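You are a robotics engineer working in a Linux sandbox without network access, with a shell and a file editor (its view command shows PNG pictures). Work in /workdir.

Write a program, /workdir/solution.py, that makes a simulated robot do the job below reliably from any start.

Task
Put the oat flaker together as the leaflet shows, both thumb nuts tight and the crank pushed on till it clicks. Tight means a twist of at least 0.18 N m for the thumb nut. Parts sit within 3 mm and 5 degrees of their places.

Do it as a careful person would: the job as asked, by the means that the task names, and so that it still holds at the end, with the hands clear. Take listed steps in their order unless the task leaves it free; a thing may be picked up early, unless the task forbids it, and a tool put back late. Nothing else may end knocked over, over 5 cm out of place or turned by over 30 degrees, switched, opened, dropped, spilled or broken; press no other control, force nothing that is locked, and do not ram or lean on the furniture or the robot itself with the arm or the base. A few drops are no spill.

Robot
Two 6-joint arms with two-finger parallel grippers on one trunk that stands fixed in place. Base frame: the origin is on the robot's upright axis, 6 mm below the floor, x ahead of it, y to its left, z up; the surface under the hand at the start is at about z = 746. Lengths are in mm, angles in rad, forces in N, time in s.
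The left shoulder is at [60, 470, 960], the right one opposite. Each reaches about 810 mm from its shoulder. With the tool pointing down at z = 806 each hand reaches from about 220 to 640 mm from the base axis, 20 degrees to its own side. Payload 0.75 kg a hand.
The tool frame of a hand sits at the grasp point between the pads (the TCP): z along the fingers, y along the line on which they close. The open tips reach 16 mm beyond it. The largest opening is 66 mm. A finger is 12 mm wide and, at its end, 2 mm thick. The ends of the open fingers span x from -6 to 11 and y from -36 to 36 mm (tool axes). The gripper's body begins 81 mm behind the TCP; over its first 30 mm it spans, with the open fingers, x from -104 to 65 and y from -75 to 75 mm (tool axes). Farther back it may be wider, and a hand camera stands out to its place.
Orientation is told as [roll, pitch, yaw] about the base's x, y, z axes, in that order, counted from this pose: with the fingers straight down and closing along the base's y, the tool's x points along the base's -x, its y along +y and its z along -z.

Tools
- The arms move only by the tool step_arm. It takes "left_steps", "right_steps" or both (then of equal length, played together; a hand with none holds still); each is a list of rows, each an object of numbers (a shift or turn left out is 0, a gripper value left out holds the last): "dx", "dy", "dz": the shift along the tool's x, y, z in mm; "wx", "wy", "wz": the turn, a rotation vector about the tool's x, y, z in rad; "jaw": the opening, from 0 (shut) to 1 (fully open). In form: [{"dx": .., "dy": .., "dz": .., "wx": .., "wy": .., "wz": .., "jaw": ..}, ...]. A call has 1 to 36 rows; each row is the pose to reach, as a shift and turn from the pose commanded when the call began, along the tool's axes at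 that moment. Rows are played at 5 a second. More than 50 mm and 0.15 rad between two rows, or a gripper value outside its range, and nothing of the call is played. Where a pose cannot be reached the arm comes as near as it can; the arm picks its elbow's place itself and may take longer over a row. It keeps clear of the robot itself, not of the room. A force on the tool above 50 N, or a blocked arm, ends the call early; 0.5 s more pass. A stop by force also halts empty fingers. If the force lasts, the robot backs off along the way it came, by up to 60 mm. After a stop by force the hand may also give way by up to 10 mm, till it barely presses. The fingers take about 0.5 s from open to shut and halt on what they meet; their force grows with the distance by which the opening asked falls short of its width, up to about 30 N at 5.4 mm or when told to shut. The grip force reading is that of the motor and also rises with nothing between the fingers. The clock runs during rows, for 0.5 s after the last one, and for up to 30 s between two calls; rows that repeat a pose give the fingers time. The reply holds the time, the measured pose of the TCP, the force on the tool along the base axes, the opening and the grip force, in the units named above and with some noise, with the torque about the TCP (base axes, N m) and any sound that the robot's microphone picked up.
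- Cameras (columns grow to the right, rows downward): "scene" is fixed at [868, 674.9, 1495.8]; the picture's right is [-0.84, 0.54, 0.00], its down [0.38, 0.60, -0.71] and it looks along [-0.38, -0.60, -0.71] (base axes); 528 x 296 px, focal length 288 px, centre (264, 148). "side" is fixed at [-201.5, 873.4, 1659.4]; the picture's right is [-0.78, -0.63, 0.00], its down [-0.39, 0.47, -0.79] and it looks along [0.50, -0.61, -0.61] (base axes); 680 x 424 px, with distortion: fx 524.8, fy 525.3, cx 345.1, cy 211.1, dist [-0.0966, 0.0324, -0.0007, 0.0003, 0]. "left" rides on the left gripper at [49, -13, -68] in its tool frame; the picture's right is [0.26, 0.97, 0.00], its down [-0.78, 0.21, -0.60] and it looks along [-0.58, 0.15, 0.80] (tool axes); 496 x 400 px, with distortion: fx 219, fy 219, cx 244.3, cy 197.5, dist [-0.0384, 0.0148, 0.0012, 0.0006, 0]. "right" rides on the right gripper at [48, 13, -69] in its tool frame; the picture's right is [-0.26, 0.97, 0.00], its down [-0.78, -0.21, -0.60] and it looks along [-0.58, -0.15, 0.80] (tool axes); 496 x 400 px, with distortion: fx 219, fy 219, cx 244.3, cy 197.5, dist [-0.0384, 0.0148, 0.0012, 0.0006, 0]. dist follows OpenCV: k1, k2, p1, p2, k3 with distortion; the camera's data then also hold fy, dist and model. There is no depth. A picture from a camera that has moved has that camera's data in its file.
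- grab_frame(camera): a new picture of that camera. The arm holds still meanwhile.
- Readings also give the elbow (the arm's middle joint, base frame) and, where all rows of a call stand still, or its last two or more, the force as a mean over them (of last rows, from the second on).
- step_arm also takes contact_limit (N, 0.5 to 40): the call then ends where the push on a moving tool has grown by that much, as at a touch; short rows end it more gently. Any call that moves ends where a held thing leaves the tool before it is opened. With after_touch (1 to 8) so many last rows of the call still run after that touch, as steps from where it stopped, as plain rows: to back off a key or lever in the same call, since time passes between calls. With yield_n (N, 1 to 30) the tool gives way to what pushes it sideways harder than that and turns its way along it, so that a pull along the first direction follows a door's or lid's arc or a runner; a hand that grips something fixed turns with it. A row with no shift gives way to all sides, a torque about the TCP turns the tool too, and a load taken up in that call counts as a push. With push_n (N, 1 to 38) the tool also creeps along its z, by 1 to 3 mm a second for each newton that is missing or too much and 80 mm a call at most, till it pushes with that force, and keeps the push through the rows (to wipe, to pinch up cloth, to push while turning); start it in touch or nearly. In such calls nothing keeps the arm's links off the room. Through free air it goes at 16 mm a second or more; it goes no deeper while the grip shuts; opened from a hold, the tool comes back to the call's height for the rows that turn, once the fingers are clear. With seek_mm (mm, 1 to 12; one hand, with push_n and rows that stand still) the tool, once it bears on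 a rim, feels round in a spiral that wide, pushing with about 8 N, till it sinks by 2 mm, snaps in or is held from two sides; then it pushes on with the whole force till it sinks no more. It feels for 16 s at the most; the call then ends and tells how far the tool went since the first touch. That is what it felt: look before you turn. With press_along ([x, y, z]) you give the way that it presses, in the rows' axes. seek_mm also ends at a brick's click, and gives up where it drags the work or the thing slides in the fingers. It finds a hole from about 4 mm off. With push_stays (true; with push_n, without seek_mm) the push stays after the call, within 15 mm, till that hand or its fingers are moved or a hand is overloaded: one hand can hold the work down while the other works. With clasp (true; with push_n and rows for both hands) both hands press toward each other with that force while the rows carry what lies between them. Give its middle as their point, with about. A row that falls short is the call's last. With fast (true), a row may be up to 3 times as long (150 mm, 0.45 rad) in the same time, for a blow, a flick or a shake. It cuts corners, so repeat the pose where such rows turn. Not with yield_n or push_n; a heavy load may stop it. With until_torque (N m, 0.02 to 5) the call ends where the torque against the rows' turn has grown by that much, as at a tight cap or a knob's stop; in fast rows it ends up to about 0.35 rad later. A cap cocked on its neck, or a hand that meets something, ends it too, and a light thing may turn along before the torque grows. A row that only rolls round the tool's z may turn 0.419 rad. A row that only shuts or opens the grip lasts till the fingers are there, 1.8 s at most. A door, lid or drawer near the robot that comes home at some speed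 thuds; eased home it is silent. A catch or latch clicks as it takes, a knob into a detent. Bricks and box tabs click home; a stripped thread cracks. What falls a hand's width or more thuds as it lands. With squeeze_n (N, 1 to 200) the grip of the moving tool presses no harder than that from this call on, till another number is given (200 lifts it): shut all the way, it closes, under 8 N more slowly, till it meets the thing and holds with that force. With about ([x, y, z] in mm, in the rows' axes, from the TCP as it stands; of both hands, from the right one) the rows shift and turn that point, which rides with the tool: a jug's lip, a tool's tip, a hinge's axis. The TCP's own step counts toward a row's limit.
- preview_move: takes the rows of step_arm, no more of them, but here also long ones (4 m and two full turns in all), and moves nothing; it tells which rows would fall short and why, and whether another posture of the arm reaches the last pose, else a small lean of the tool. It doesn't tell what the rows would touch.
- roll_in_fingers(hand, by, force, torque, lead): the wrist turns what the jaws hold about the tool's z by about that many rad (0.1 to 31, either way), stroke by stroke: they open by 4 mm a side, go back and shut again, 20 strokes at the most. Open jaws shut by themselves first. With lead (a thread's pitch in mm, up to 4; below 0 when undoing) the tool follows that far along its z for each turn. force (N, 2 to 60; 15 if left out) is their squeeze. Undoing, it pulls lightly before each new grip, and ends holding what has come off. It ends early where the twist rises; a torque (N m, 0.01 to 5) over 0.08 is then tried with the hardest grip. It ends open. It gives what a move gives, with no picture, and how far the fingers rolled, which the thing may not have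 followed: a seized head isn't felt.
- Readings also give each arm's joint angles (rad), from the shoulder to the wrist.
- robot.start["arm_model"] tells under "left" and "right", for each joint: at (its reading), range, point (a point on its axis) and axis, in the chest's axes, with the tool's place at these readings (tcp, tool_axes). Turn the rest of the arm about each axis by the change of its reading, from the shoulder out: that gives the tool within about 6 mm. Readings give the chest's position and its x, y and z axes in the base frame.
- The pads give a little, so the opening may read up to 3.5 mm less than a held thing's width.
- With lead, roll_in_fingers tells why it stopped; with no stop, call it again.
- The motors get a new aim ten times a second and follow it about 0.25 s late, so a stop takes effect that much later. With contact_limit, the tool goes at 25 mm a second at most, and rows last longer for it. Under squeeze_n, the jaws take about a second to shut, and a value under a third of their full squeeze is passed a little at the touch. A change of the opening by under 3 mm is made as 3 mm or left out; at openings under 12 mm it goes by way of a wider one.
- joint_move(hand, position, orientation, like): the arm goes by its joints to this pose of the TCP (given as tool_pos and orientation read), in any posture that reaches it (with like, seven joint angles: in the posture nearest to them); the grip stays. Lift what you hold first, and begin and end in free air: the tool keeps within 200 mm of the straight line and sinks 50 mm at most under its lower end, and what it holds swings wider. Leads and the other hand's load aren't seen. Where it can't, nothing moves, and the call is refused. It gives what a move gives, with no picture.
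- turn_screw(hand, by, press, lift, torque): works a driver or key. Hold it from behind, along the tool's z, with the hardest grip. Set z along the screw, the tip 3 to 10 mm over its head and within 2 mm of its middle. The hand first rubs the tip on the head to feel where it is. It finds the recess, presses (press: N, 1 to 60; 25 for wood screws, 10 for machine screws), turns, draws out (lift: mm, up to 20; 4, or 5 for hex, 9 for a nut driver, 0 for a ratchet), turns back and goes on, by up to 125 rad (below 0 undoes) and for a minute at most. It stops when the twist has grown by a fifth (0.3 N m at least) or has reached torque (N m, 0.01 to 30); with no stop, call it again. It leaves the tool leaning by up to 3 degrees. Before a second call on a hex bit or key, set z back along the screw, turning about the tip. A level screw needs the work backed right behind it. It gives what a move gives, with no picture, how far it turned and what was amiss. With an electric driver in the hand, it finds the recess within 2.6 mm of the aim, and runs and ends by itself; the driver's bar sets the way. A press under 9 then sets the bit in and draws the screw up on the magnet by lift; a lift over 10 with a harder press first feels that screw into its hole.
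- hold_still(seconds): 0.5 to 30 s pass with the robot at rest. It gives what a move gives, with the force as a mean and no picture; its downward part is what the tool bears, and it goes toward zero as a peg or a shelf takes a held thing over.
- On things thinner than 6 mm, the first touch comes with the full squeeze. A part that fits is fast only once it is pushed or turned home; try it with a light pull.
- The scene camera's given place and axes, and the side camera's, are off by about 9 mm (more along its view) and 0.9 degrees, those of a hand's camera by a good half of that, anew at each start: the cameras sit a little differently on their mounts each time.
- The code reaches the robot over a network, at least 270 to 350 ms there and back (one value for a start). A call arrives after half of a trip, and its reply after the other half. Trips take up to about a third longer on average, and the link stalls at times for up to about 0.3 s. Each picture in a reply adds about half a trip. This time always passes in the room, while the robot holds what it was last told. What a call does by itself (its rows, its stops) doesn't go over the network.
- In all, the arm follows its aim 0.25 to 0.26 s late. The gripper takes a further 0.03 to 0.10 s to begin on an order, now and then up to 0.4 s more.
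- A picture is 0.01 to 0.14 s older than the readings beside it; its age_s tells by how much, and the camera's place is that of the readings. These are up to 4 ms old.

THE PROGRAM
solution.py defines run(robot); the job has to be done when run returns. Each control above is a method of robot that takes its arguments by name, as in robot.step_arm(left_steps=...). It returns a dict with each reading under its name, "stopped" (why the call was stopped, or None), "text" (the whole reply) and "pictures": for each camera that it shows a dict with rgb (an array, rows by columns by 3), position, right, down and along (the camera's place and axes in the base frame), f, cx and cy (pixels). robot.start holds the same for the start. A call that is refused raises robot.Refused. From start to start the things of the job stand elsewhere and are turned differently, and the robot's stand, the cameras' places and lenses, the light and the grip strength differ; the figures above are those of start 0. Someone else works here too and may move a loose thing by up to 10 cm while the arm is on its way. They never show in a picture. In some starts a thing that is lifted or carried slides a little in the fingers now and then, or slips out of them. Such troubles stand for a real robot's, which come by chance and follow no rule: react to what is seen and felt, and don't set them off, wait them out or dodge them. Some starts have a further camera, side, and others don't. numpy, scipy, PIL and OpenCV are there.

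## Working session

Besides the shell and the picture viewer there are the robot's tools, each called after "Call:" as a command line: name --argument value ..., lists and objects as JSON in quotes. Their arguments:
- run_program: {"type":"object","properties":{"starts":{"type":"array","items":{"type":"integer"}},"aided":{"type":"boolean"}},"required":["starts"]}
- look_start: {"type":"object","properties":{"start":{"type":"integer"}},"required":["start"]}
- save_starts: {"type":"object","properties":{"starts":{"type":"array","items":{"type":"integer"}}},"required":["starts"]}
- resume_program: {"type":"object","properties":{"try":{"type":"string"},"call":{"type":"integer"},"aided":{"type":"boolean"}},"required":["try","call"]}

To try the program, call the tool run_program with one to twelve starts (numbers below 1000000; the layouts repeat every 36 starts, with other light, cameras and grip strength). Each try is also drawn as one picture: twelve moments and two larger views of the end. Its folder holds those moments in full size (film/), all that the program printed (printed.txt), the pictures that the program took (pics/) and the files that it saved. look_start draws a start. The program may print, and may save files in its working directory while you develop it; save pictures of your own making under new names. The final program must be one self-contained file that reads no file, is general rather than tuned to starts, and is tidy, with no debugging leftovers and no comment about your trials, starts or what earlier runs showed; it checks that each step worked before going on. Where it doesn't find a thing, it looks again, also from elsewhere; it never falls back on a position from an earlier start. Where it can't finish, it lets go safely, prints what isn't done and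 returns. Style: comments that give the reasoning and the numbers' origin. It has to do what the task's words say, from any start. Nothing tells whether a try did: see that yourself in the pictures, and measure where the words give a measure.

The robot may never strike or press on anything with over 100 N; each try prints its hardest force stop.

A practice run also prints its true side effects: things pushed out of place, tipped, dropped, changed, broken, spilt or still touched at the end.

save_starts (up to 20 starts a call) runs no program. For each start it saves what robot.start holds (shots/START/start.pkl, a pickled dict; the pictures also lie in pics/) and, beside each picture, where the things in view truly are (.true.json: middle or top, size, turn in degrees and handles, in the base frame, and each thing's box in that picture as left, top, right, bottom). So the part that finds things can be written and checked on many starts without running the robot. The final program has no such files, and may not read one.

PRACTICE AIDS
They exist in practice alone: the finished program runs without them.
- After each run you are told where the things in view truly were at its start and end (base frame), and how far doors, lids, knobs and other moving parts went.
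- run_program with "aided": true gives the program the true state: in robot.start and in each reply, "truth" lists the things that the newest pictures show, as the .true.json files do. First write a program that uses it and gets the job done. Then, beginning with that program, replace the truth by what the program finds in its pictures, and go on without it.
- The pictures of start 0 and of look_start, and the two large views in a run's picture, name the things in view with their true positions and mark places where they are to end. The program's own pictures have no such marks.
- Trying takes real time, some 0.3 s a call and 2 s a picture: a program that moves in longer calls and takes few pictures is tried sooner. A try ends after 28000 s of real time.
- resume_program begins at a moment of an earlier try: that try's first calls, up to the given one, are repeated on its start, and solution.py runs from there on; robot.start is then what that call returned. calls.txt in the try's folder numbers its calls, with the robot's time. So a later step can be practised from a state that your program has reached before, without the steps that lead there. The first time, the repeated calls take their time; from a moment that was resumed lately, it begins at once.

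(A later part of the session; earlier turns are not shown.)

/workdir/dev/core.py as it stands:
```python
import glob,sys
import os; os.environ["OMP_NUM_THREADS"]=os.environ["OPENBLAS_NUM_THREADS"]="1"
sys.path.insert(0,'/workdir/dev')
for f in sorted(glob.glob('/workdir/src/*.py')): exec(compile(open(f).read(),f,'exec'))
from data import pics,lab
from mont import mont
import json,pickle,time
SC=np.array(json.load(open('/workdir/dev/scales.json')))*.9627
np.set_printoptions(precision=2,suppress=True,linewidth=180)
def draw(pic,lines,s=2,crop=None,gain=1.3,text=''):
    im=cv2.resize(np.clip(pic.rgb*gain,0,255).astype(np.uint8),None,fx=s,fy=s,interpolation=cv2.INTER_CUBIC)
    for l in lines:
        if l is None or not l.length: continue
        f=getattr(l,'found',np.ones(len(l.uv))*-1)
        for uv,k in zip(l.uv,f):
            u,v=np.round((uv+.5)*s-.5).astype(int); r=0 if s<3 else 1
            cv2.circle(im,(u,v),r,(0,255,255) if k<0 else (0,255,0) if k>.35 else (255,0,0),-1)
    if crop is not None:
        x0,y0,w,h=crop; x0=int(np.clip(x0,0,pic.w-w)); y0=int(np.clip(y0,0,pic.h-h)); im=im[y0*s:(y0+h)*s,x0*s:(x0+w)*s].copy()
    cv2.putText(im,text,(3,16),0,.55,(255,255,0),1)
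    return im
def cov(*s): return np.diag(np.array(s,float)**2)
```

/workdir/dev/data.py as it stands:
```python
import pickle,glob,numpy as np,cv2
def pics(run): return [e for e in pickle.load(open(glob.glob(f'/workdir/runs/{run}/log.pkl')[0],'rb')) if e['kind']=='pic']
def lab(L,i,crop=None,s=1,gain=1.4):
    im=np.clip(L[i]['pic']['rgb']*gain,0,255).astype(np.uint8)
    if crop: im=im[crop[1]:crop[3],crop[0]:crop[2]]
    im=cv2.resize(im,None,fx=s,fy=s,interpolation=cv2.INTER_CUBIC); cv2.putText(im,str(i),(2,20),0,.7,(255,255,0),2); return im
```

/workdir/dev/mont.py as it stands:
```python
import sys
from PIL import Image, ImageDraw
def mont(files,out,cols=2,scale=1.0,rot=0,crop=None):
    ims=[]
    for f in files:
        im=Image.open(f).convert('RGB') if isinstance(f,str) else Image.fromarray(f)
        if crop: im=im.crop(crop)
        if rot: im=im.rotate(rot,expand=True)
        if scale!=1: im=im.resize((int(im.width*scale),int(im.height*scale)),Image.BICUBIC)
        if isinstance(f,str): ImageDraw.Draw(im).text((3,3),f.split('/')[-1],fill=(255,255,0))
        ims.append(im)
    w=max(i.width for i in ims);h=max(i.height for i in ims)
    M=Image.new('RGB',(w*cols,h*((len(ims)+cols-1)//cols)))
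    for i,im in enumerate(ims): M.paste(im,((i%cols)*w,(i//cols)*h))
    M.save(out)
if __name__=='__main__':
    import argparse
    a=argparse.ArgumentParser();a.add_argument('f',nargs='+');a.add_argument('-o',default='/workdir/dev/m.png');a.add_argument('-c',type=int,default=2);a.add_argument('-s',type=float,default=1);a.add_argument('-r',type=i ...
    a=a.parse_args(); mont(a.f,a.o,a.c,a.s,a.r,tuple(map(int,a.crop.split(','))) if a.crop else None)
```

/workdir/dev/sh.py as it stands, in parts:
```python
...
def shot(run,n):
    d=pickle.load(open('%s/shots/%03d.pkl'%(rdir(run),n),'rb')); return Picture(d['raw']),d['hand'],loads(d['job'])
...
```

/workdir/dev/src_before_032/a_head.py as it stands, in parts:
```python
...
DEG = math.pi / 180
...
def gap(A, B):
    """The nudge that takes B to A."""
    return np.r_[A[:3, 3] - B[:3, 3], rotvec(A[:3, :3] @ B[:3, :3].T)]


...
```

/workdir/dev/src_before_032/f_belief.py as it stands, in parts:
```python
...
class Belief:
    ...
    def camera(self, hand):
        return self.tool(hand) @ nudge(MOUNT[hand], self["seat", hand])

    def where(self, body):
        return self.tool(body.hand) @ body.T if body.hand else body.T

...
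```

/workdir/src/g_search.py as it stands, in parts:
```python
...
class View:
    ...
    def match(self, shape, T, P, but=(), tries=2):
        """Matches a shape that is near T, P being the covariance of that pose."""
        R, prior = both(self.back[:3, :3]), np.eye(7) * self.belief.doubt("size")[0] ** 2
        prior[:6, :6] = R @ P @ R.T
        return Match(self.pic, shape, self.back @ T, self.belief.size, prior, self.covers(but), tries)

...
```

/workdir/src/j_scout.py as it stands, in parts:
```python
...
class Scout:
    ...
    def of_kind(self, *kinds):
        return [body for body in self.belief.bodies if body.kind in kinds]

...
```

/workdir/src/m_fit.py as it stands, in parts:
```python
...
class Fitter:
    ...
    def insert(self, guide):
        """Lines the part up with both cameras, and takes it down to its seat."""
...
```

```bash
cd /workdir; cat dev/hooks.py; cat dev/x6.py; cat dev/mk.sh; cat dev/ed.py; cat src/d_links.py
```

```text
# ======== development hooks (not part of the final program)
import pickle as _pk, time as _tm, traceback as _tb, sys as _sys, io as _io, os as _os
np.set_printoptions(precision=2,suppress=True,linewidth=200)
_NS=globals(); _S=dict(n=0,pics=0,t=0,job=None,log=None,shots=[],cpu=_tm.process_time())
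def LOG(*a):
    if _S['log'] is None: _S['log']=open('log.txt','w')
    _S['log'].write('%4d %6.1f '%(_S['n'],_S['t'])+' '.join(('%.2f'%x if isinstance(x,float) else str(x)) for x in a)+'\n'); _S['log'].flush()
class _P(_pk.Pickler):
    def persistent_id(s,o):
        if isinstance(o,type) and _NS.get(o.__name__) is o: return ('c',o.__name__)
        if isinstance(o,Shape):
            for k,v in SHAPES.items():
                if v is o: return ('s',k)
        if isinstance(o,_Spy) or type(o).__name__ in('Robot','Fake'): return ('r',0)
class _U(_pk.Unpickler):
    def persistent_load(s,p): return _NS[p[1]] if p[0]=='c' else SHAPES[p[1]] if p[0]=='s' else _S.get('robot')
def _dumps(o): f=_io.BytesIO(); _P(f).dump(o); return f.getvalue()
def _loads(b): return _U(_io.BytesIO(b)).load()
class _Cap(BaseException): pass
class _Spy:
    def __init__(s,r): s._r=r; s.start=r.start; s.Refused=r.Refused
    def __getattr__(s,name):
        def call(**k):
            if _S['t']>_NS.get('CAP',3400): LOG('CAPPED'); raise _Cap()
            try: r=getattr(s._r,name)(**k)
            except s.Refused as e: LOG('REFUSED',name,e); raise
            finally: _S['n']+=1
            _S['t']=r.get('time_s',_S['t']); _S['last']=r if name!='grab_frame' else _S.get('last')
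            if name=='grab_frame': _S['raw']=r['pictures'][k['camera']]; _S['truth']=r.get('truth')
            odd=[l for l in r.get('text','').split('\n') if l and not l.startswith(('time_s','left_','right_','chest','stops so far','left joints allow','right joints allow'))]
            if odd and name!='grab_frame': LOG('TEXT',name,' | '.join(odd))
            return r
        return call
def _wrap(cls,name,before=None,after=None):
    f=getattr(cls,name)
    def g(*a,**k):
        if before: before(*a,**k)
        r=f(*a,**k)
        if after: after(r,*a,**k)
        return r
    setattr(cls,name,g)
def _looked(pic,arm):
    pic.n=_S['pics']; _S['pics']+=1; LOG('PIC',pic.n,arm.hand)
    for t in _S.get('truth') or []:
        if _S.get('kind') and t['name'].endswith(_S['kind']): LOG('  TRUTH',t['name'],t['centre'],'yaw',t.get('yaw'),'tilt',t.get('tilt'),t.get('foot_top_z'))
    _os.makedirs('shots',exist_ok=True); _pk.dump(dict(raw=_S['raw'],hand=arm.hand,job=_dumps(_S['job']),n=_S['n']),open('shots/%03d.pkl'%pic.n,'wb'))
_wrap(Arm,'look',after=_looked)
def _matched(m,B,h,pic,body,*a,**k):
    if m.share>0 and (body.hand or m.seen>.3):
        C=B.camera(h); d=gap(C@m.T,B.where(body))
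        LOG('  match',body.kind+('*' if body.hand else ''),'share %.2f len %d seen %.2f sur %.1f'%(m.share,m.length,m.seen,m.surprise),d[:3],d[3:]/DEG)
_wrap(Belief,'match',after=_matched)
_wrap(Sighting,'__init__',after=lambda r,s,kind,T,spread,views,*a: len(views)>1 and s.merit>.4 and LOG('  sighting',kind,'%.2f w%.1f p%.2f'%(s.merit,s.weight,s.paint),np.round(s.T[:3,3])))
_wrap(Scout,'forget',before=lambda s,b: LOG('FORGET',b.kind))
_wrap(Fitter,'take',before=lambda s,l: LOG('TAKE',l.body.kind,l.hand,'cost %.1f tilt %.0f w %.1f'%(l.cost,math.acos(-l.tool[2,2])/DEG,l.width),'spot',None if l.spot is None else np.round(l.spot[:3,3])))
_wrap(Fitter,'check_load',after=lambda r,s,arm,*o: LOG('  load',gap(arm.load.T,np.eye(4))[:3],'doubt',s.belief.doubt(arm.load)*[1,1,1,57,57,57]))
_wrap(Arm,'grip',after=lambda r,arm,*a,**k: LOG('  grip',arm.hand,'%.1f -> %.1f'%(arm.opening,arm.width)))
_wrap(Job,'attempt',before=lambda job,step: _check('attempt '+step.name))
_wrap(Job,'attempt',before=lambda job,step: _S.update(kind=step.kind))
def _followed(r,arm,path,speed,*a,**k):
    d=gap(arm.tool,tool_at(arm.hand,path[-1])); LOG('  move',arm.hand,'v%d'%np.max(speed),'to',np.round(arm.tool[:3,3],1),'err',np.round(d[:3],1),np.round(d[3:]/DEG,1),'w %.1f'%arm.width,'F',_S['last'][arm.hand+'_ft_force'])
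    if arm.sure: open('joints.txt','a').write(repr((arm.hand,arm.aim.tolist(),arm.belief.q[arm.hand].tolist(),list(_S['last'][arm.hand+'_ft_force'])+list(_S['last'][arm.hand+'_moment']),arm.load and arm.load.kind))+'\n')
_wrap(Arm,'follow',after=_followed)
def _report(job):
    B=job.belief; LOG('size',B.size)
    for h in HANDS: LOG(h,'zero',B['zero',h]*1e3,'give',B['give',h]*1e3,'seat',B['seat',h]*[1,1,1,1e3,1e3,1e3],'learnt',np.round(job.arms[h].learnt.ravel()*1e3))
    for b in B.bodies: T=B.where(b); LOG('BODY',b.kind,np.round(carry(T,b.shape.middle*B.size),1),'yaw %.0f tilt %.1f'%(yaw_of(T)/DEG,math.acos(min(1,T[2,2]))/DEG),'fitted' if b.fitted else '')
def _check(name): _os.makedirs('cp',exist_ok=True); _pk.dump(dict(job=_dumps(_S['job']),n=_S['n']),open('cp/%04d.pkl'%_S['n'],'wb')); LOG('CHECKPOINT',name,'cpu %.0f'%(_tm.process_time()-_S['cpu']))
_wrap(Job,'__init__',before=lambda job,robot: _S.update(job=job))
_wrap(Job,'prepare',after=lambda r,job: (_report(job),_check('prepared')))
def _upgrade(job):
    for a in job.arms.values():
        for k,v in dict(hold=0.,dropped=None,heard='',prop=np.zeros(6),squeeze=200,squeeze_told=200).items(): a.__dict__.setdefault(k,v)
    job.scout.__dict__.setdefault('strayed',False); job.room.__dict__.setdefault('shyness',5.); job.fitter.__dict__.setdefault('taken_from',None); job.__dict__.setdefault('doubts',[])
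    new={s.name:s for s in leaflet()}
    for s in job.steps: s.__dict__.update({k:v for k,v in new[s.name].__dict__.items() if k not in('body','done','turns') or k not in s.__dict__})
_wrap(Scout,'track_flaker',after=lambda r,s,*a: r and LOG('SLID',s.base.T[:3,3],yaw_of(s.base.T)/DEG))
_wrap(Scout,'find_flaker',before=lambda s,*a: LOG('STRAYED'))
def _guard(cls,name):
    f=getattr(cls,name)
    def g(*a,**k):
        try: return f(*a,**k)
        except Trouble: raise
        except Exception as e: LOG('BUG Error',_tb.format_exc()[-900:]); raise Trouble('bug')
    setattr(cls,name,g)
_guard(Job,'attempt'); _guard(Fitter,'clear')
_run=run
def run(robot):
    _S['robot']=spy=_Spy(robot)
    try:
        if 'RESUME' in _NS:
            cp=_pk.load(open(RESUME,'rb')); _S['n']=cp['n']; _S['job']=job=_loads(cp['job']); _S['last']=robot.start; _upgrade(job); job.arms['left'].note(robot.start); resumed(job)
        else: _run(spy)
    except _Cap: print('capped')
    except Exception: LOG(_tb.format_exc()); print(_tb.format_exc()[-700:])
    finally:
        if _S['job']: _report(_S['job']); _check('end')
def _nearest(arm,q):
    R=arm.room; B=arm.belief; T=tool_at(arm.hand,q)[None]; o=max(arm.width,arm.opening); out=[]
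    for b,th in zip([b.kind for b in B.bodies if not b.hand]+['furniture','deck'],R.things()):
        out.append((R.beside(T,o,[th],30)[0],'hand-'+b))
        if arm.load: out.append((apart(arm.load.shape,T@arm.load.T,B.size,*th,30)[0],'load-'+b))
    return '%.1f %s (all %.1f) at %s'%(*min(out),arm.gaps([q])[0],np.round(T[0,:3,3]))
_route=Arm.route
def _route2(arm,T):
    seen=[]; g=arm.gaps
    def gaps(path,cap=20): r=g(path,cap); seen.append((path,r)); return r
    arm.gaps=gaps
    try: return _route(arm,T)
    except NoWay:
        del arm.gaps
        for path,r in seen: LOG('   NOROUTE',len(path),_nearest(arm,path[int(np.argmin(r))]) if np.isfinite(path).all() else 'nan')
        LOG('   NOROUTE q',arm.joints,joints_for(arm.hand,T)); raise
    finally: arm.__dict__.pop('gaps',None)
Arm.route=_route2
_slide=Arm.slide
def _slide2(arm,T,*a,**k):
    try: return _slide(arm,T,*a,**k)
    except NoWay: LOG('   NOLINE',arm.joints,joints_for(arm.hand,T),gap(T,arm.tool)); raise
Arm.slide=_slide2
RESUME='/workdir/runs/018_start7/cp/0501.pkl'
def resumed(job):
    arm=job.arms['right']; scout=job.scout; job.steps=leaflet()[11:]; step=job.steps[0]
    step.body=min(scout.of_kind('nut'),key=lambda b:b.T[1,3]); step.turns=5.9
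    for b in scout.of_kind('nut'): b.fitted=True
    arm.opening=0; job.recover(step); job.work(); job.finish()
#!/bin/bash
# usage: mk.sh [extra.py ...]  -> solution.py with dev hooks
cd /workdir; cat src/*.py dev/hooks.py "$@" > solution.py; python -m py_compile solution.py
def sub(f,a,b,n=1):
    f='/workdir/src/'+f if '/' not in f else f
    s=open(f).read(); assert s.count(a)>=1,(f,a); open(f,'w').write(s.replace(a,b,n))
def between(f,a,b,new):
    """replace from the start of a up to the start of b (None: the end)"""
    f='/workdir/src/'+f if '/' not in f else f
    s=open(f).read(); i=s.index(a); j=len(s) if b is None else s.index(b,i); open(f,'w').write(s[:i]+new+s[j:])
# ---------------------------------------------------------------- the arms' geometry

# Link lengths and joint ranges as robot.start["arm_model"] gives them.  The joints are waist,
# shoulder, elbow, forearm roll, wrist pitch and tool roll, all signed as on the right arm.
SHOULDER = {"left": np.array([60., 470, 960]), "right": np.array([60., -470, 960])}
UPPER_ARM, FOREARM, HAND = np.array([59.55, 0, 300]), 300.0, 199.7
LOWEST = np.array([-3.05, -1.81, .04, -3.05, -1.83, -3.05])
HIGHEST = np.array([3.05, 1.22, 3.10, 3.05, 2.19, 3.05])
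FINGERS_DOWN = np.diag([-1., 1, -1])
TOOL_IN_WRIST = np.array([[0, 0, 1.], [0, 1, 0], [-1, 0, 0]])
# Where the hand cameras' pictures say they sit in the tool frame.
MOUNT = {"left": pose([48.85, -11.85, -69.35], rot([-.5435, -.418, 1.2634])),
         "right": pose([47.17, 13.45, -69.8], rot([-.4485, -.5817, 1.7585]))}


def chain(hand, q):
    """The tool's pose, and each joint's axis and a point on it."""
    waist = rot(q[0] * Z)
    elbow = SHOULDER[hand] + waist @ rot(q[1] * Y) @ UPPER_ARM
    fore = waist @ rot((q[1] + q[2] - math.pi / 2) * Y)
    wrist = elbow + FOREARM * fore[:, 0]
    rolled = fore @ rot(q[3] * X)
    last = rolled @ rot(q[4] * Y) @ rot(q[5] * X)
    axes = np.array([Z, waist[:, 1], waist[:, 1], fore[:, 0], rolled[:, 1], last[:, 0]])
    points = np.array([SHOULDER[hand], SHOULDER[hand], elbow, wrist, wrist, wrist])
    return pose(wrist + HAND * last[:, 0], last @ TOOL_IN_WRIST), axes, points


def tool_at(hand, q):
    return chain(hand, q)[0]


def jacobian(hand, q):
    T, axes, points = chain(hand, q)
    return np.r_[np.cross(axes, T[:3, 3] - points).T, axes.T]


def joints_for(hand, T):
    """Joint angles for one pose or many, elbow up and wrist pitched down; NaN where out of reach."""
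    T = np.asarray(T)
    w = T[..., :3, 3] - HAND * T[..., :3, 2] - SHOULDER[hand]
    upper, lean = np.linalg.norm(UPPER_ARM), math.atan2(UPPER_ARM[0], UPPER_ARM[2])
    c = ((w * w).sum(-1) - upper ** 2 - FOREARM ** 2) / (2 * upper * FOREARM)
    bend = np.arccos(np.where(np.abs(c) <= 1, c, np.nan))
    waist = np.arctan2(w[..., 1], w[..., 0])
    shoulder = (np.arctan2(np.hypot(w[..., 0], w[..., 1]), w[..., 2]) - lean
                - np.arctan2(FOREARM * np.sin(bend), upper + FOREARM * np.cos(bend)))
    dip = shoulder + bend + lean - math.pi / 2
    fore = np.stack([np.cos(waist) * np.cos(dip), np.sin(waist) * np.cos(dip), -np.sin(dip)], -1)
    side = np.stack([-np.sin(waist), np.cos(waist), 0 * waist], -1)
    M = np.stack([fore, side, np.cross(fore, side)], -2) @ T[..., :3, :3] @ TOOL_IN_WRIST.T
    return np.stack([waist, shoulder, bend + lean, np.arctan2(M[..., 1, 0], -M[..., 2, 0]),
                     np.arccos(np.clip(M[..., 0, 0], -1, 1)), np.arctan2(M[..., 0, 1], M[..., 0, 2])], -1)


def weight_torques(hand, q, load=0.0):
    """The torque (N m) of the links' weight and a held load (kg) about each joint.

    The masses are rough ones for an arm of this class; only the proportions matter,
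    as the give per N m is estimated.
    """
    T, axes, points = chain(hand, q)
    masses = [(.8, (points[1] + points[2]) / 2, 2), (.85, (points[2] + points[3]) / 2, 3),
              (.75, points[3] + 90 * T[:3, 2], 5), (load, T[:3, 3], 5)]
    torque = np.zeros(6)
    for mass, centre, last in masses:
        torque[:last] += (np.cross(centre - points, -.00981 * mass * Z) * axes).sum(1)[:last]
    return torque


def leaning(heading, tilt, roll=0.0):
    """The tool's axes when its fingers point down and, by `tilt`, toward the heading."""
    return rot(heading * Z) @ rot(-tilt * Y) @ FINGERS_DOWN @ rot(roll * Z)
```

```bash
cd /workdir; cat src/g_search.py; cat dev/dry.py; ls; ls tries 2>/dev/null | tail -20
```

```text
# ---------------------------------------------------------------- finding things anywhere

# A part's colour, the least share of its outline's inside that shows it, and the share of its
# edges that a picture usually shows (the polished rollers mirror what they lie on).
LOOKS = {"base": ("warm", .6, .7), "side": ("warm", .6, .62), "plate": ("warm", .6, .85), "block": ("pale", .5, .6),
         "clamp": ("dark", .4, .75), "nut": ("warm", .5, .75), "cup": ("blue", .05, .57), "brush": ("warm", .2, .6),
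         "lid": ("warm", .6, .6), "hopper": ("grey", .4, .66), "long roller": ("grey", .6, .45),
         "short roller": ("grey", .6, .45), "crank": ("warm", .3, .62), "left tray": ("green", .3, .75),
         "right tray": ("green", .3, .75)}


def colours(pic):
    """How well each pixel fits each colour, from 0 to 1; the table's grey sets the white balance."""
    logs = np.log(cv2.GaussianBlur(pic.rgb.astype(np.float32), (0, 0), 1) + 8)
    red, blue, light = logs[..., 0] - logs[..., 1], logs[..., 2] - logs[..., 1], logs.mean(2)
    table = (np.abs(red) < .15) & (np.abs(blue) < .25) & (light > np.percentile(light, 55))
    if table.sum() > 500:
        red, blue = red - np.median(red[table]), blue - np.median(blue[table])
        light = light - np.median(light[table])

    def over(value, limit, width=.1):
        return np.clip((value - limit) / width + .5, 0, 1).astype(np.float32)

    found = {"warm": over(red - blue, .36, .15) * over(red, .0), "blue": over(blue - red, .3, .15) * over(blue, .05),
             "green": over(-red - blue, .2, .1) * over(-red, .09) * over(-blue, .0)}
    grey = np.clip(1 - sum(found.values()), 0, 1)
    return dict(found, grey=grey, pale=grey * over(light, -.8, .4), dark=grey * over(-light, .6, .4))


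class View:
    """A picture with the place of its camera, in which things can be sought later."""

    def __init__(self, belief, hand, pic):
        self.belief, self.pic, self.colour = belief, pic, colours(pic)
        self.camera = belief.camera(hand)
        self.back, self.leads = inv(self.camera), {}
        self.robot = belief.covers(hand, [body for body in belief.bodies if not body.hand])

    def covers(self, but=()):
        return self.robot + [(b.shape, self.back @ b.T, self.belief.size, 1.0) for b in self.belief.bodies
                             if not b.hand and b not in but and "tray" not in b.kind]

    def shows(self, points, covers):
        """Which of these points, in the camera's frame, are in the picture with nothing in front."""
        free = self.pic.inside(self.pic.project(points)) & (points[:, 2] > 20)
        for shape, T, size, margin in covers:
            back = inv(T)
            free[free] = ~shape.hides(back[:3, 3] / size, carry(back, points[free]) / size, margin - 1)
        return free

    def lookup(self, layer, points, *first):
        uv = np.rint(self.pic.project(points)).astype(int)
        inside = self.pic.inside(uv, 1) & (points[..., 2] > 20)
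        return layer[(*first, uv[..., 1] * inside, uv[..., 0] * inside)] * inside

    def unexplained(self, but=()):
        """1 where neither the robot nor a known thing is in the picture."""
        grid = np.mgrid[4:self.pic.h - 4:4, 4:self.pic.w - 4:4]
        free = self.shows(self.pic.rays(np.c_[grid[1].ravel(), grid[0].ravel()]) * 900, self.covers(but))
        return cv2.resize(free.reshape(grid[0].shape).astype(np.float32), (self.pic.w, self.pic.h))

    def guesses(self, kind, rest, spots, yaws, free):
        """Rough poses with their scores: `rest` turned by one of the yaws and set on one of the spots."""
        shape, size, (colour, least, _) = SHAPES[kind], self.belief.size, LOOKS[kind]
        paint, found = self.colour[colour] * free, []
        # a first sieve: about the spot there is the colour, table or tray, and edges of all directions
        middles = carry(self.back, spots + carry(rest, shape.middle * size))
        width = 1 + int(2 * shape.radius * self.pic.f[0] / max(self.camera[2, 3] - spots[0, 2], 100))
        edges = np.array([cv2.dilate(layer * free, np.ones((width, width))) for layer in self.pic.nearness(4)[::2]])
        ground = cv2.blur(self.colour["pale"] + self.colour["green"], (width + 20, width + 20))
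        likely = cv2.blur(paint, (width, width)) * (edges.min(0) > .15) * (ground > .2)
        spots = spots[self.lookup(likely, middles) > least / 12]
        # which edges show changes little within a tile
        tiles = np.unique(spots[:, :2] // max(100, shape.radius), axis=0, return_inverse=True)[1].ravel()
        for tile, yaw in itertools.product(np.unique(tiles), yaws):
            here = spots[tiles == tile]
            T = self.back @ level(here.mean(0), yaw) @ rest
            shifts = ((here - here.mean(0)) @ self.back[:3, :3].T)[:, None].astype(np.float32)
            inside = self.lookup(paint, shifts + carry(T, shape.filling[:24] * size).astype(np.float32)).mean(1)
            here, shifts, inside = (a[inside > .6 * least] for a in (here, shifts, inside))
            if len(here):
                eye = inv(T)[:3, 3] / size
                p, run, weight, _ = shape.seen_from(eye)
                total = np.cumsum(weight * np.linalg.norm(np.cross(run, unit(p - eye)), axis=1))
                pick = np.searchsorted(total, (np.arange(48) + .5) / 48 * total[-1])
                pick = pick[~shape.hides(eye, p[pick])]
                q = shifts + carry(T, p[pick] * size).astype(np.float32)
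                tangent = self.pic.project(q + (run[pick] @ T[:3, :3].T).astype(np.float32)) - self.pic.project(q)
                bins = np.rint(np.arctan2(tangent[..., 0], -tangent[..., 1]) / math.pi * Picture.BINS).astype(int)
                edges = self.lookup(self.pic.nearness(6 if shape.radius > 100 else 4), q, bins % Picture.BINS)
                # a long thing's ends count as much as its flanks, which any straight edge would match
                t = unit(tangent[len(here) // 2])
                edges = edges @ (t @ np.linalg.inv(t.T @ t + np.eye(2)) * t).sum(1) / 2
                score = edges + .4 * np.minimum(inside / min(1, 1.7 * least), 1)
                found += [(score[i], level(here[i], yaw) @ rest) for i in np.argsort(-score)[:4] if score[i] > .4]
        return found

    def match(self, shape, T, P, but=(), tries=2):
        """Matches a shape that is near T, P being the covariance of that pose."""
        R, prior = both(self.back[:3, :3]), np.eye(7) * self.belief.doubt("size")[0] ** 2
        prior[:6, :6] = R @ P @ R.T
        return Match(self.pic, shape, self.back @ T, self.belief.size, prior, self.covers(but), tries)

    def paint(self, kind, match, but=()):
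        """The share of a match's inside that has the part's colour, of what nothing hides."""
        points = carry(match.T, SHAPES[kind].filling * match.size)
        points = points[self.shows(points, self.covers(but))]
        return self.lookup(self.colour[LOOKS[kind][0]], points).mean() if len(points) else 0.0

    def streaks(self, T, y):
        """How clearly something runs along a roller's axis at y: only the long shaft reaches beyond 70 mm."""
        middle = carry(self.back @ T, np.array([[0, y - 4, 0], [0, y, 0], [0, y + 4, 0]]) * self.belief.size)
        if not self.shows(middle, self.covers()).all():
            return []
        uv = self.pic.project(middle)
        normal = np.tile(unit(uv[2] - uv[0])[::-1] * [1, -1], (3, 1))
        return self.pic.peaks(uv, normal, np.zeros(3), SHAFT * self.pic.f[0] / middle[1, 2])[1][:, :2].mean(1)


def distinct(shape, scored, most):
    """The best poses that differ in more than a symmetry of the shape."""
    kept, clouds = [], []
    for _, T in sorted(scored, key=lambda s: -s[0]):
        cloud = carry(T, shape.filling)
        if all(np.linalg.norm(cloud[:30, None] - other, axis=2).min(1).mean() > 2.5 + shape.radius / 12
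               for other in clouds):
            kept.append(T)
            clouds.append(cloud)
            if len(kept) == most:
                break
    return kept


class Sighting:
    """A thing's pose as several views have it together, and how well they bear it out.

    A look-alike in one picture, such as a nut for the brush seen from above, fails in the others.
    """

    CAMERA = np.diag(np.array([1.2, 1.2, 1.2, .004, .004, .004]) ** 2)  # what the arm's play leaves open

    def __init__(self, kind, T, spread, views, but=()):
        self.kind, shape, P, tally = kind, SHAPES[kind], np.diag(np.square(spread)), [np.zeros(3)]
        for view in views:
            match = view.match(shape, T, P + self.CAMERA, but)
            if match.seen > .2:
                # a view counts by how much of the thing it shows
                tally.append(min(match.seen, 1) ** 2 * np.array([1, match.all_round, view.paint(kind, match, but)]))
                if match.share > .6 * LOOKS[kind][2]:
                    R = both(view.camera[:3, :3])
                    info = R @ match.info[:6, :6] @ R.T
                    info = np.linalg.solve(np.eye(6) + info @ self.CAMERA, info)
                    P = np.linalg.solve(np.eye(6) + P @ info, P)
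                    T = nudge(T, P @ info @ gap(view.camera @ match.T, T))
        self.T, self.weight = T, np.sum(tally, 0)[0]
        self.share, self.paint = np.sum(tally, 0)[1:] / max(self.weight, 1e-6)
        # little seen is little proof
        self.merit = (self.share / LOOKS[kind][2] - .17 / max(self.weight, .1)) * (self.paint > LOOKS[kind][1])
        if "roller" in kind:
            ends = [np.mean([b for view in views for b in view.streaks(T, y)] or [np.nan]) for y in (-81, 81)]
            if ends[1] > .5 or (ends[0] < .5 if kind == "long roller" else ends[0] > .5):
                self.merit = 0


def spots_about(centre, half, step):
    grid = np.mgrid[-half[0]:half[0] + 1:step, -half[1]:half[1] + 1:step].reshape(2, -1).T
    return carry(centre, np.c_[grid, np.zeros(len(grid))])


"""dry.py RUN...: kinematic dry run of solution.py's work() from a prepared belief; pictures are stubbed"""
import sys,os,pickle,glob,time
os.environ["OMP_NUM_THREADS"]=os.environ["OPENBLAS_NUM_THREADS"]="1"
os.makedirs('/tmp/dry%d'%os.getpid(),exist_ok=True); os.chdir('/tmp/dry%d'%os.getpid())
exec(compile(open('/workdir/solution.py').read(),'/workdir/solution.py','exec'))
class Fake:
    class Refused(Exception): pass
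    def __init__(s): s.start={}; s.t=0; s.stop=0
    def bind(s,job):
        s.job=job; s.cmd={h:job.arms[h].aim.copy() for h in HANDS}; s.q={h:job.belief.q[h].copy() for h in HANDS}; s.w=dict(job.belief.jaws)
    def rep(s,stopped=None):
        r=dict(stopped=stopped,text='',time_s=s.t)
        for h in HANDS:
            sg=-1 if h=='left' else 1
            r[h+'_joint angles']=np.insert(s.q[h]*[sg,1,1,sg,1,sg],2,0); T=tool_at(h,s.q[h]); r[h+'_tool_pos']=T[:3,3]; r[h+'_orientation']=Rotation.from_matrix(T[:3,:3]@FINGERS_DOWN).as_euler('xyz'); r[h+'_gripper_width']=s.w[h]; r[h+'_ft_force']=[0,0,0]; r[h+'_moment']=[0,0,0]
        return r
    def go(s,h,T):
        c=joints_for(h,T); assert np.isfinite(c).all(),'unreachable'; s.cmd[h]=c; tau=s.job.belief.torques(h,c); d=Arm.DRAG+Arm.DRAG_PER_TORQUE*abs(tau)
        s.q[h]=np.clip(s.q[h],c+Arm.SAG*tau-d,c+Arm.SAG*tau+d); s.t+=.2
    def joint_move(s,hand,position,orientation,like): s.go(hand,pose(position,Rotation.from_euler('xyz',orientation).as_matrix()@FINGERS_DOWN)); return s.rep()
    def hold_still(s,seconds): return s.rep()
    def step_arm(s,**k):
        for h in HANDS:
            if h+'_steps' in k:
                T=tool_at(h,s.cmd[h]); assert len(k[h+'_steps'])<=36
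                for r in k[h+'_steps']:
                    s.go(h,T@pose([r['dx'],r['dy'],r['dz']],rot([r['wx'],r['wy'],r['wz']]))); s.w[h]=max(r['jaw']*66,s.stop if r['jaw']==0 and not (h=='left' and _S.get('kind')=='crank' and s.job.arms['right'].load) else 0)
        s.t+=.9; r=s.rep(); r['text']='heard: snap'*('left_steps' in k and 'right_steps' in k); return r
Arm.look=lambda s:None; Scout.glance=lambda s,a:None; Scout.review=lambda s,a,p:None; Scout.refresh=lambda s,*a:True; Scout.find_again=lambda s:None
_check=lambda n:LOG('CP',n)
fake=Fake(); _wrap(Fitter,'take',before=lambda s,l: setattr(fake,'stop',l.width-1))
exec(open('/workdir/dev/synth.py').read())
_wrap(Fitter,'take',before=lambda s,l: _S['legs'].append((round(l.cost,1),l.body.kind)))
for run_ in sys.argv[1:]:
    _S['legs']=[]; LOG('=====',run_)
    _S['robot']=_Spy(fake); _S['n']=0; fake.t=0; f='/workdir/dev/prep_%s.pkl'%run_; t=time.time()
    job=_S['job']=synth(int(run_)%36,None,int(run_)//36) if run_.isdigit() else _loads(open(f,'rb').read()) if os.path.exists(f) else _loads(pickle.load(open(sorted(glob.glob('/workdir/runs/%s/cp/*.pkl'%run_))[0],'rb'))['job'])
    for a in job.arms.values(): a.robot=_S['robot']
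    job.fitter=Fitter(job.scout); job.steps=[]; _upgrade(job)
    job.scout.lost_at=None; job.room.unseen=0; job.fitter=Fitter(job.scout); fake.bind(job); have={k:len(job.scout.of_kind(k)) for k in KIT}; job.steps=[]
    for st in leaflet():
        if have[st.kind]: have[st.kind]-=1; job.steps.append(st)
    try: job.work(); res='ok'
    except Trouble as e: res=repr(e)
    print(run_,res,'calls',_S['n'],'sim %.0f cpu %.0f'%(fake.t,time.time()-t),'legs',len(_S['legs']),[(float(c),k) for c,k in _S['legs'] if c>7],'NOT DONE '*any(not s.done for s in job.steps),*[s.name for s in job.steps if not s.done][:1],os.getcwd()*any(not s.done for s in job.steps),flush=True)
__pycache__
dev
pics
runs
shots
solution.py
src
start0
```

```bash
cd /workdir; cp -r src dev/src_before_034; cat dev/tr.sh; W=130 dev/tr.sh 033_start{0,2,3,8,10,12,14,20,22,28,29,32} 2>&1 | grep -v "TWIST\|PRESS\|PULL" | head -120
```

```text
#!/bin/bash
# tr.sh RUN...: only what went wrong (retries, jams, troubles), repeats folded
for r in "$@"; do echo "== $r"; grep -E "ENTRY [a-z ]* [1-9] depth|TROUBLE|FORGET|TEXT|NOLINE|JAM|UNSEEN|SLID|STRAYED|TWIST False|PULL|REFUSED|Error|VERIFY.*(False|None)" /workdir/runs/$r/log.txt | grep -v "heard: snap" | sed -E 's/^ *([0-9]+) +[0-9.]+ +/\1 /; s/ +/ /g; s/\[ /[/g; s/(NOLINE).*/\1/; s/(VERIFY.*(False|None)).*/\1/; s/; the commanded pose.*//; s/TEXT step_arm //; s/TROUBLE /!/; s/ depth .*\// /; s/ of [0-9.]*$//' | awk '{n=$1; $1=""; if(seen[$0]++<2) printf "%s%s; ",n,substr($0,1,110)}END{print ""}' | cut -c1-${W:-900}; done
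== 033_start0
104 stopped in row 8 (left hand): the held thing left the tool; 104 !the side has left the fingers; 106 FORGET side; 140 stopped i
== 033_start2
80 ENTRY cup 1 4.3; 105 !things are not where they were; 106 STRAYED; 108 SLID [436.22 -133.95 762.45] -8.95; 121 SLID [435.79 -13
== 033_start3
45 FORGET cup; 45 !things are not where they were; 244 !the left arm finds no clear way; 261 UNSEEN block [None, None, None]; 835 
== 033_start8
326 UNSEEN clamp [None, None, False]; 326 !the clamp doesn't sit in the fingers as it should; 328 UNSEEN clamp [None, False, False
== 033_start10
269 ENTRY long roller 1 3.2; 282 ENTRY long roller 2 2.1; 293 ENTRY long roller 3 1.4; 304 ENTRY long roller 4 1.8; 315 ENTRY long
== 033_start12
151 heard: thud | stopped in row 7 (left hand): the held thing left the tool; 151 !the block has left the fingers; 153 FORGET bloc
== 033_start14
145 UNSEEN side [None, None, None]; 156 VERIFY right side None; 156 VERIFY right side None; 318 JAM right clamp 22.67 17.07; 348 J
== 033_start20
145 FORGET block; 145 !things are not where they were; 213 JAM right block 42.34 35.86; 348 UNSEEN nut [None, None, None, None]; 7
== 033_start22
53 FORGET cup; 53 !things are not where they were; 105 stopped in row 7 (left hand): the held thing left the tool; 105 !the side h
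== 033_start28
95 JAM left side 41.48 37.43; 300 JAM left clamp 23.91 18.72; 307 VERIFY left clamp None; 339 the right forearm leant on something
== 033_start29
189 UNSEEN block [None, None, None]; 217 JAM right block 43.97 34.78; 296 FORGET clamp; 296 !things are not where they were; 336 J
== 033_start32
50 stopped in row 6 (left hand): the held thing left the tool; 50 !the cup has left the fingers; 52 FORGET cup; 153 ENTRY left sid
```

```bash
cd /workdir; cat dev/sh.py; cat dev/synth.py; sed -n 1,145p src/b_shape.py | grep -n "def \|\"\"\"" 
```

```text
"""sh.py RUN n,n,.. [scale cols crop]: pictures with the belief (as it was when taken, or of the end with END=1) drawn in"""
import sys,os
sys.path.insert(0,'/workdir/dev')
import core; from core import *
import io
NS=vars(core)
class U(pickle.Unpickler):
    def persistent_load(s,p): return NS[p[1]] if p[0]=='c' else SHAPES[p[1]] if p[0]=='s' else None
def loads(b): return U(io.BytesIO(b)).load()
def rdir(run): return run if '/' in run else '/workdir/runs/'+run
def shot(run,n):
    d=pickle.load(open('%s/shots/%03d.pkl'%(rdir(run),n),'rb')); return Picture(d['raw']),d['hand'],loads(d['job'])
def endjob(run,i=-1): return loads(pickle.load(open(sorted(glob.glob(rdir(run)+'/cp/*.pkl'))[i],'rb'))['job'])
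def lines(B,hand,pic):
    back=inv(B.camera(hand)); return [Outline(pic,b.shape,back@B.where(b),B.size,B.covers(hand,[b])) for b in B.bodies]
def flip(im,text):
    im=np.ascontiguousarray(im[::-1,::-1]); cv2.putText(im,text,(3,16),0,.55,(255,255,0),1); return im
if __name__=='__main__':
    run=sys.argv[1]; s=float(sys.argv[3]) if len(sys.argv)>3 else 1; cols=int(sys.argv[4]) if len(sys.argv)>4 else 3
    crop=tuple(map(int,sys.argv[5].split(','))) if len(sys.argv)>5 else None; ims=[]
    for n in map(int,sys.argv[2].split(',')):
        pic,hand,job=shot(run,n)
        im=draw(pic,[] if os.environ.get('RAW') else lines(job.belief,hand,pic),int(math.ceil(s)),crop)
        if s!=math.ceil(s): im=cv2.resize(im,None,fx=s/math.ceil(s),fy=s/math.ceil(s),interpolation=cv2.INTER_AREA)
        ims.append(flip(im,'%d %s'%(n,hand)))
    mont(ims,'/workdir/dev/m.png',cols)
# exec'd: synth(n, robot) -> a prepared Job from the true layout
def synth(n,robot=None,seed=0):
    import json,glob
    rng=np.random.default_rng(1000*seed+n); th={}
    for f in glob.glob('/workdir/shots/%d/pics/*.true.json'%n):
        for t in json.load(open(f))['things']: th[t['name'],tuple(t['centre'])]=t
    job=Job.__new__(Job); B=job.belief=Belief(); job.room=Room(B); job.arms={h:Arm(robot,B,job.room,h) for h in HANDS}; S=job.scout=Scout(B,job.room,job.arms)
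    job.fitter,job.steps,job.doubts=Fitter(S),leaflet(),[]
    k=B.x[B.slots['size']]=json.load(open('/workdir/dev/scales.json'))[n]*.9627
    for h,a in job.arms.items(): B.q[h]=joints_for(h,PARKED[h]); a.aim=B.q[h].copy(); a.sure=True; B.x[B.slots['zero',h]]=rng.normal(size=6)*[.015,.012,.012,.03,.03,.03]
    w=open('/workdir/dev/bases.txt').read().split('\n')[n].split(); table=float(w[-1]); sp=(1,1,1,.01,.01,.01)
    names={'flaker side':'side','bearing block':'block','bearing clamp':'clamp','flake cup':'cup','top plate':'plate','flaker brush':'brush','hopper lid':'lid','thumb nut':'nut'}
    for t in th.values():
        if t['name']=='flaker brush': table=t['foot_top_z'][0]-TRAY_FLOOR*k
    S.base=B.add(Body('base',level((float(w[2]),float(w[3]),table+BASE_HIGH*k),float(w[6])*DEG)),sp); job.room.frame=S.base.T; job.room.unseen=0
    for t in th.values():
        kind=names.get(t['name'],t['name']); yaw=(t['yaw']+(180 if 'roller' in kind else 0 if kind=='crank' else 90))*DEG
        T=level((*t['centre'][:2],t['foot_top_z'][0]),yaw)@rests(kind,k)[0][0]
        if 'roller' in kind: T[2,3]=t['centre'][2]
        B.add(Body(kind,T),sp)
        if kind=='brush': B.add(Body('left tray',level((*t['centre'][:2],table),yaw)@pose(np.array([27,-22,0])*k)),sp)
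        if kind=='short roller': ry=yaw
    h=S.of_kind('hopper')[0].T; B.add(Body('right tray',level((*h[:2,3],table),ry)@pose(np.array([-95,-72,0])*k)),sp)
    return job
6:    """A thing as its sharp edges (for matching pictures) and convex solids (for hiding and bumping).
10:    """
12:    def __init__(self, spacing=1.5):
16:    def line(self, a, b, n1, n2, hole=0):
23:    def ring(self, centre, r, axis=Z, hole=0):
24:        """The rim between a flat face that looks along the axis and a round wall."""
31:    def solid(self, points):
35:    def box(self, xs, ys, zs):
38:    def prism(self, outline, u, v, lo, hi):
39:        """The edges of a counter-clockwise outline in the (u, v) plane, drawn out along u x v."""
49:    def lathe(self, profile, centre=(0, 0, 0), axis=Z):
50:        """Round walls through the (radius, height) points, which rise along the axis."""
58:    def done(self, coarse=5.0):
59:        """Also lays points along the solids' edges: where two convex solids meet, an edge of one is in the other."""
82:    def seen_from(self, eye):
83:        """Middles, runs and weights of the edges that face the eye, and the way to their lighter side if known."""
109:    def hides(self, eye, points, grow=-.5):
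110:        """Which of the points have a solid between them and the eye."""
124:    def distance(self, points):
125:        """A lower bound of each point's distance from the solids; below zero inside."""
129:    def nearest(self, points, cap):
130:        """The same for the nearest point of each row of points, up to `cap`."""
138:def circle(axis, n):
144:def oblong(a, b):
```

```bash
cd /workdir; for r in 0 2 3 8 10 12 14 20 22 28 29 32; do echo -n "$r: "; grep -E "has left the fingers" runs/033_start$r/log.txt | awk '{printf "%s %s; ",$1,$5}'; echo; done; grep -n "long roller" runs/033_start10/log.txt | sed -n 1,40p | cut -c1-150 | grep -v TRUTH | tail -22; grep -n "PIC" runs/033_start10/log.txt | awk '$2>245 && $2<275' | tr '\n' ';'
```

```text
0: 104 side; 140 side; 
2: 
3: 
8: 
10: 
12: 151 block; 
14: 
20: 
22: 105 side; 
28: 362 plate; 801 crank; 1107 crank; 
29: 
32: 50 cup; 413 plate; 
574: 233  556.9 CHECKPOINT attempt long roller cpu 55
575: 233  556.9 TAKE long roller right cost 0.5 tilt 1 w 31.5 spot None
580: 235  565.7   match long roller share 0.37 len 512 seen 0.79 sur 2.8 [-0.55  2.43 -1.25] [-0.27 -1.1  -0.67]
585: 237  569.2   match long roller share 0.42 len 605 seen 0.70 sur 2.6 [0.38 0.22 0.48] [ 0.91 -0.72  0.41]
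591: 241  576.9   match long roller* share 0.36 len 670 seen 0.53 sur 0.6 [ 0.16 -0.5  -0.09] [-1.08 -0.31  0.47]
600: 247  591.8   match long roller* share 0.45 len 660 seen 0.53 sur 1.9 [-1.    1.01  0.27] [ 0.05 -0.01  0.5 ]
604: 248  591.8   match long roller* share 0.26 len 170 seen 0.64 sur 1.8 [ 0.75 -0.02  1.73] [-0.09 -0.2  -0.52]
611: 256  614.5 ENTRY long roller 0 depth -4.6/-5.4/-4.4 of 9.3
617: 260  619.4   match long roller* share 0.31 len 617 seen 0.46 sur 2.8 [-0.27  0.12  0.16] [-3.44 -0.67 -3.5 ]
618: 260  619.4   match long roller* share 0.23 len 665 seen 0.57 sur 0.8 [-1.35  1.15  0.8 ] [3.3  0.71 4.09]
619: 260  619.4   match long roller* share 0.32 len 527 seen 0.54 sur 1.9 [  9.81  10.23 -11.66] [-4.46 -4.01 -4.5 ]
624: 261  619.4   match long roller* share 0.16 len 115 seen 0.40 sur 2.8 [ 1.54 -0.46 -0.46] [ 1.2  -3.48  1.35]
631: 269  641.2 ENTRY long roller 1 depth 2.5/2.7/3.2 of 9.3
639: 273  646.2   match long roller* share 0.39 len 627 seen 0.66 sur 2.6 [ 1.02 -0.35 -0.44] [-1.43 -0.18 -2.43]
644: 274  646.2   match long roller* share 0.12 len 172 seen 0.64 sur 0.6 [-0.12  0.32 -0.44] [-0.07 -0.09 -0.08]
651: 282  666.9 ENTRY long roller 2 depth 0.6/1.7/2.1 of 9.3
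657: 284  668.7   match long roller* share 0.43 len 602 seen 0.64 sur 1.6 [ 0.61 -0.48 -0.2 ] [-0.75 -0.39 -1.27]
662: 285  668.7   match long roller* share 0.17 len 177 seen 0.68 sur 0.3 [0.16 0.23 0.13] [ 0.01 -0.05 -0.02]
669: 293  688.8 ENTRY long roller 3 depth 0.9/1.2/1.4 of 9.3
675: 295  690.5   match long roller* share 0.45 len 582 seen 0.61 sur 0.4 [-0.05 -0.39  0.09] [-0.01  0.03  0.16]
680: 296  690.5   match long roller* share 0.16 len 167 seen 0.65 sur 2.3 [-0.6   1.13 -1.62] [-0.42 -0.12 -0.58]
687: 304  711.2 ENTRY long roller 4 depth 1.2/1.1/1.8 of 9.3
598: 247  591.8 PIC 70 right;601: 248  591.8 PIC 71 left;615: 260  619.4 PIC 72 right;620: 261  619.4 PIC 73 left;635: 273  646.2 PIC 74 right;640: 274  646.2 PIC 75 left;
```

```bash
cd /workdir; sed -n 574,600p runs/033_start10/log.txt | grep "PIC" | tr '\n' ';'; cat dev/core.py | head -12; cat > /tmp/t1.py <<'E'
import sys; sys.path.insert(0,'/workdir/dev')
from sh import *
np.set_printoptions(precision=1,suppress=True)
for n in (67,68,69,70):
    pic,hand,job=shot('033_start10',n); B=job.belief
    b=job.scout.of_kind('long roller')[0]
    for ex in (None,(2.5,2.5,1.5,.01,.01,.03),(4,4,4,.15,.15,.15),(7,7,3,.05,.05,.2),(10,10,10,.3,.3,.3)):
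        m=B.match(hand,pic,b,ex); d=gap(B.camera(hand)@m.T,B.where(b))
        print(n,ex and ex[0],'share %.2f ar %.2f len %d sur %.1f'%(m.share,m.all_round,m.length,m.surprise),d[:3],d[3:]/DEG)
E
python /tmp/t1.py; python dev/sh.py 033_start10 67,68,69 1 3
```

```text
 235  565.7 PIC 67 right; 237  569.2 PIC 68 right; 241  576.9 PIC 69 right; 247  591.8 PIC 70 right;import glob,sys
import os; os.environ["OMP_NUM_THREADS"]=os.environ["OPENBLAS_NUM_THREADS"]="1"
sys.path.insert(0,'/workdir/dev')
for f in sorted(glob.glob('/workdir/src/*.py')): exec(compile(open(f).read(),f,'exec'))
from data import pics,lab
from mont import mont
import json,pickle,time
SC=np.array(json.load(open('/workdir/dev/scales.json')))*.9627
np.set_printoptions(precision=2,suppress=True,linewidth=180)
def draw(pic,lines,s=2,crop=None,gain=1.3,text=''):
    im=cv2.resize(np.clip(pic.rgb*gain,0,255).astype(np.uint8),None,fx=s,fy=s,interpolation=cv2.INTER_CUBIC)
    for l in lines:
67 None share 0.38 ar 0.27 len 512 sur 2.8 [-1.   3.  -1.4] [-0.4 -0.7 -0.7]
67 2.5 share 0.40 ar 0.28 len 515 sur 1.8 [-0.8  2.9 -1.8] [ 1.   0.3 -0.7]
67 4 share 0.41 ar 0.28 len 522 sur 0.9 [-0.5  1.6 -1.3] [ 6.8  1.5 -0.2]
67 7 share 0.49 ar 0.50 len 505 sur 1.9 [  3.6 -13.8  -1.7] [ 0.3  0.7 -0.1]
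67 10 share 0.41 ar 0.27 len 522 sur 0.5 [-0.6  1.9 -1.6] [5.5 4.  0.1]
68 None share 0.43 ar 0.26 len 610 sur 2.4 [0.4 0.2 0.5] [ 0.9 -0.8  0.4]
68 2.5 share 0.43 ar 0.28 len 610 sur 1.5 [ 0.9 -2.   0.6] [0.9 0.1 0.5]
68 4 share 0.44 ar 0.26 len 630 sur 0.5 [ 0.6 -1.2  1. ] [2.7 0.5 0.9]
68 7 share 0.43 ar 0.26 len 630 sur 1.0 [ 0.5 -1.2  1. ] [2.7 0.7 0.9]
68 10 share 0.42 ar 0.25 len 635 sur 0.3 [ 0.5 -1.7  1.8] [2.4 0.1 0.8]
69 None share 0.37 ar 0.16 len 672 sur 0.5 [ 0.1 -0.3 -0.2] [-1.2 -0.3  0.5]
69 2.5 share 0.37 ar 0.16 len 672 sur 0.5 [ 0.1 -0.3 -0.2] [-1.2 -0.4  0.5]
69 4 share 0.36 ar 0.14 len 672 sur 0.2 [ 0.1 -0.2 -0.1] [-1.2 -0.6  0.4]
69 7 share 0.71 ar 0.66 len 567 sur 2.4 [  4.7 -16.7  -0. ] [-1.  -0.3  0.2]
69 10 share 0.36 ar 0.14 len 680 sur 0.3 [-0.1  0.9 -0.5] [-0.2 -5.2  0.4]
70 None share 0.45 ar 0.11 len 660 sur 1.9 [-1.   1.   0.3] [ 0.  -0.   0.5]
70 2.5 share 0.44 ar 0.13 len 655 sur 1.6 [-1.8  3.9  0.3] [0.  0.  0.4]
70 4 share 0.44 ar 0.13 len 665 sur 0.8 [-1.4  2.7  0.3] [-0.4  1.5  0.4]
70 7 share 0.45 ar 0.13 len 670 sur 0.8 [-2.1  5.2  0.3] [ 0.  -0.   0.4]
70 10 share 0.43 ar 0.12 len 665 sur 0.6 [-2.3  5.1  0.4] [-0.6  2.7  0.4]
```

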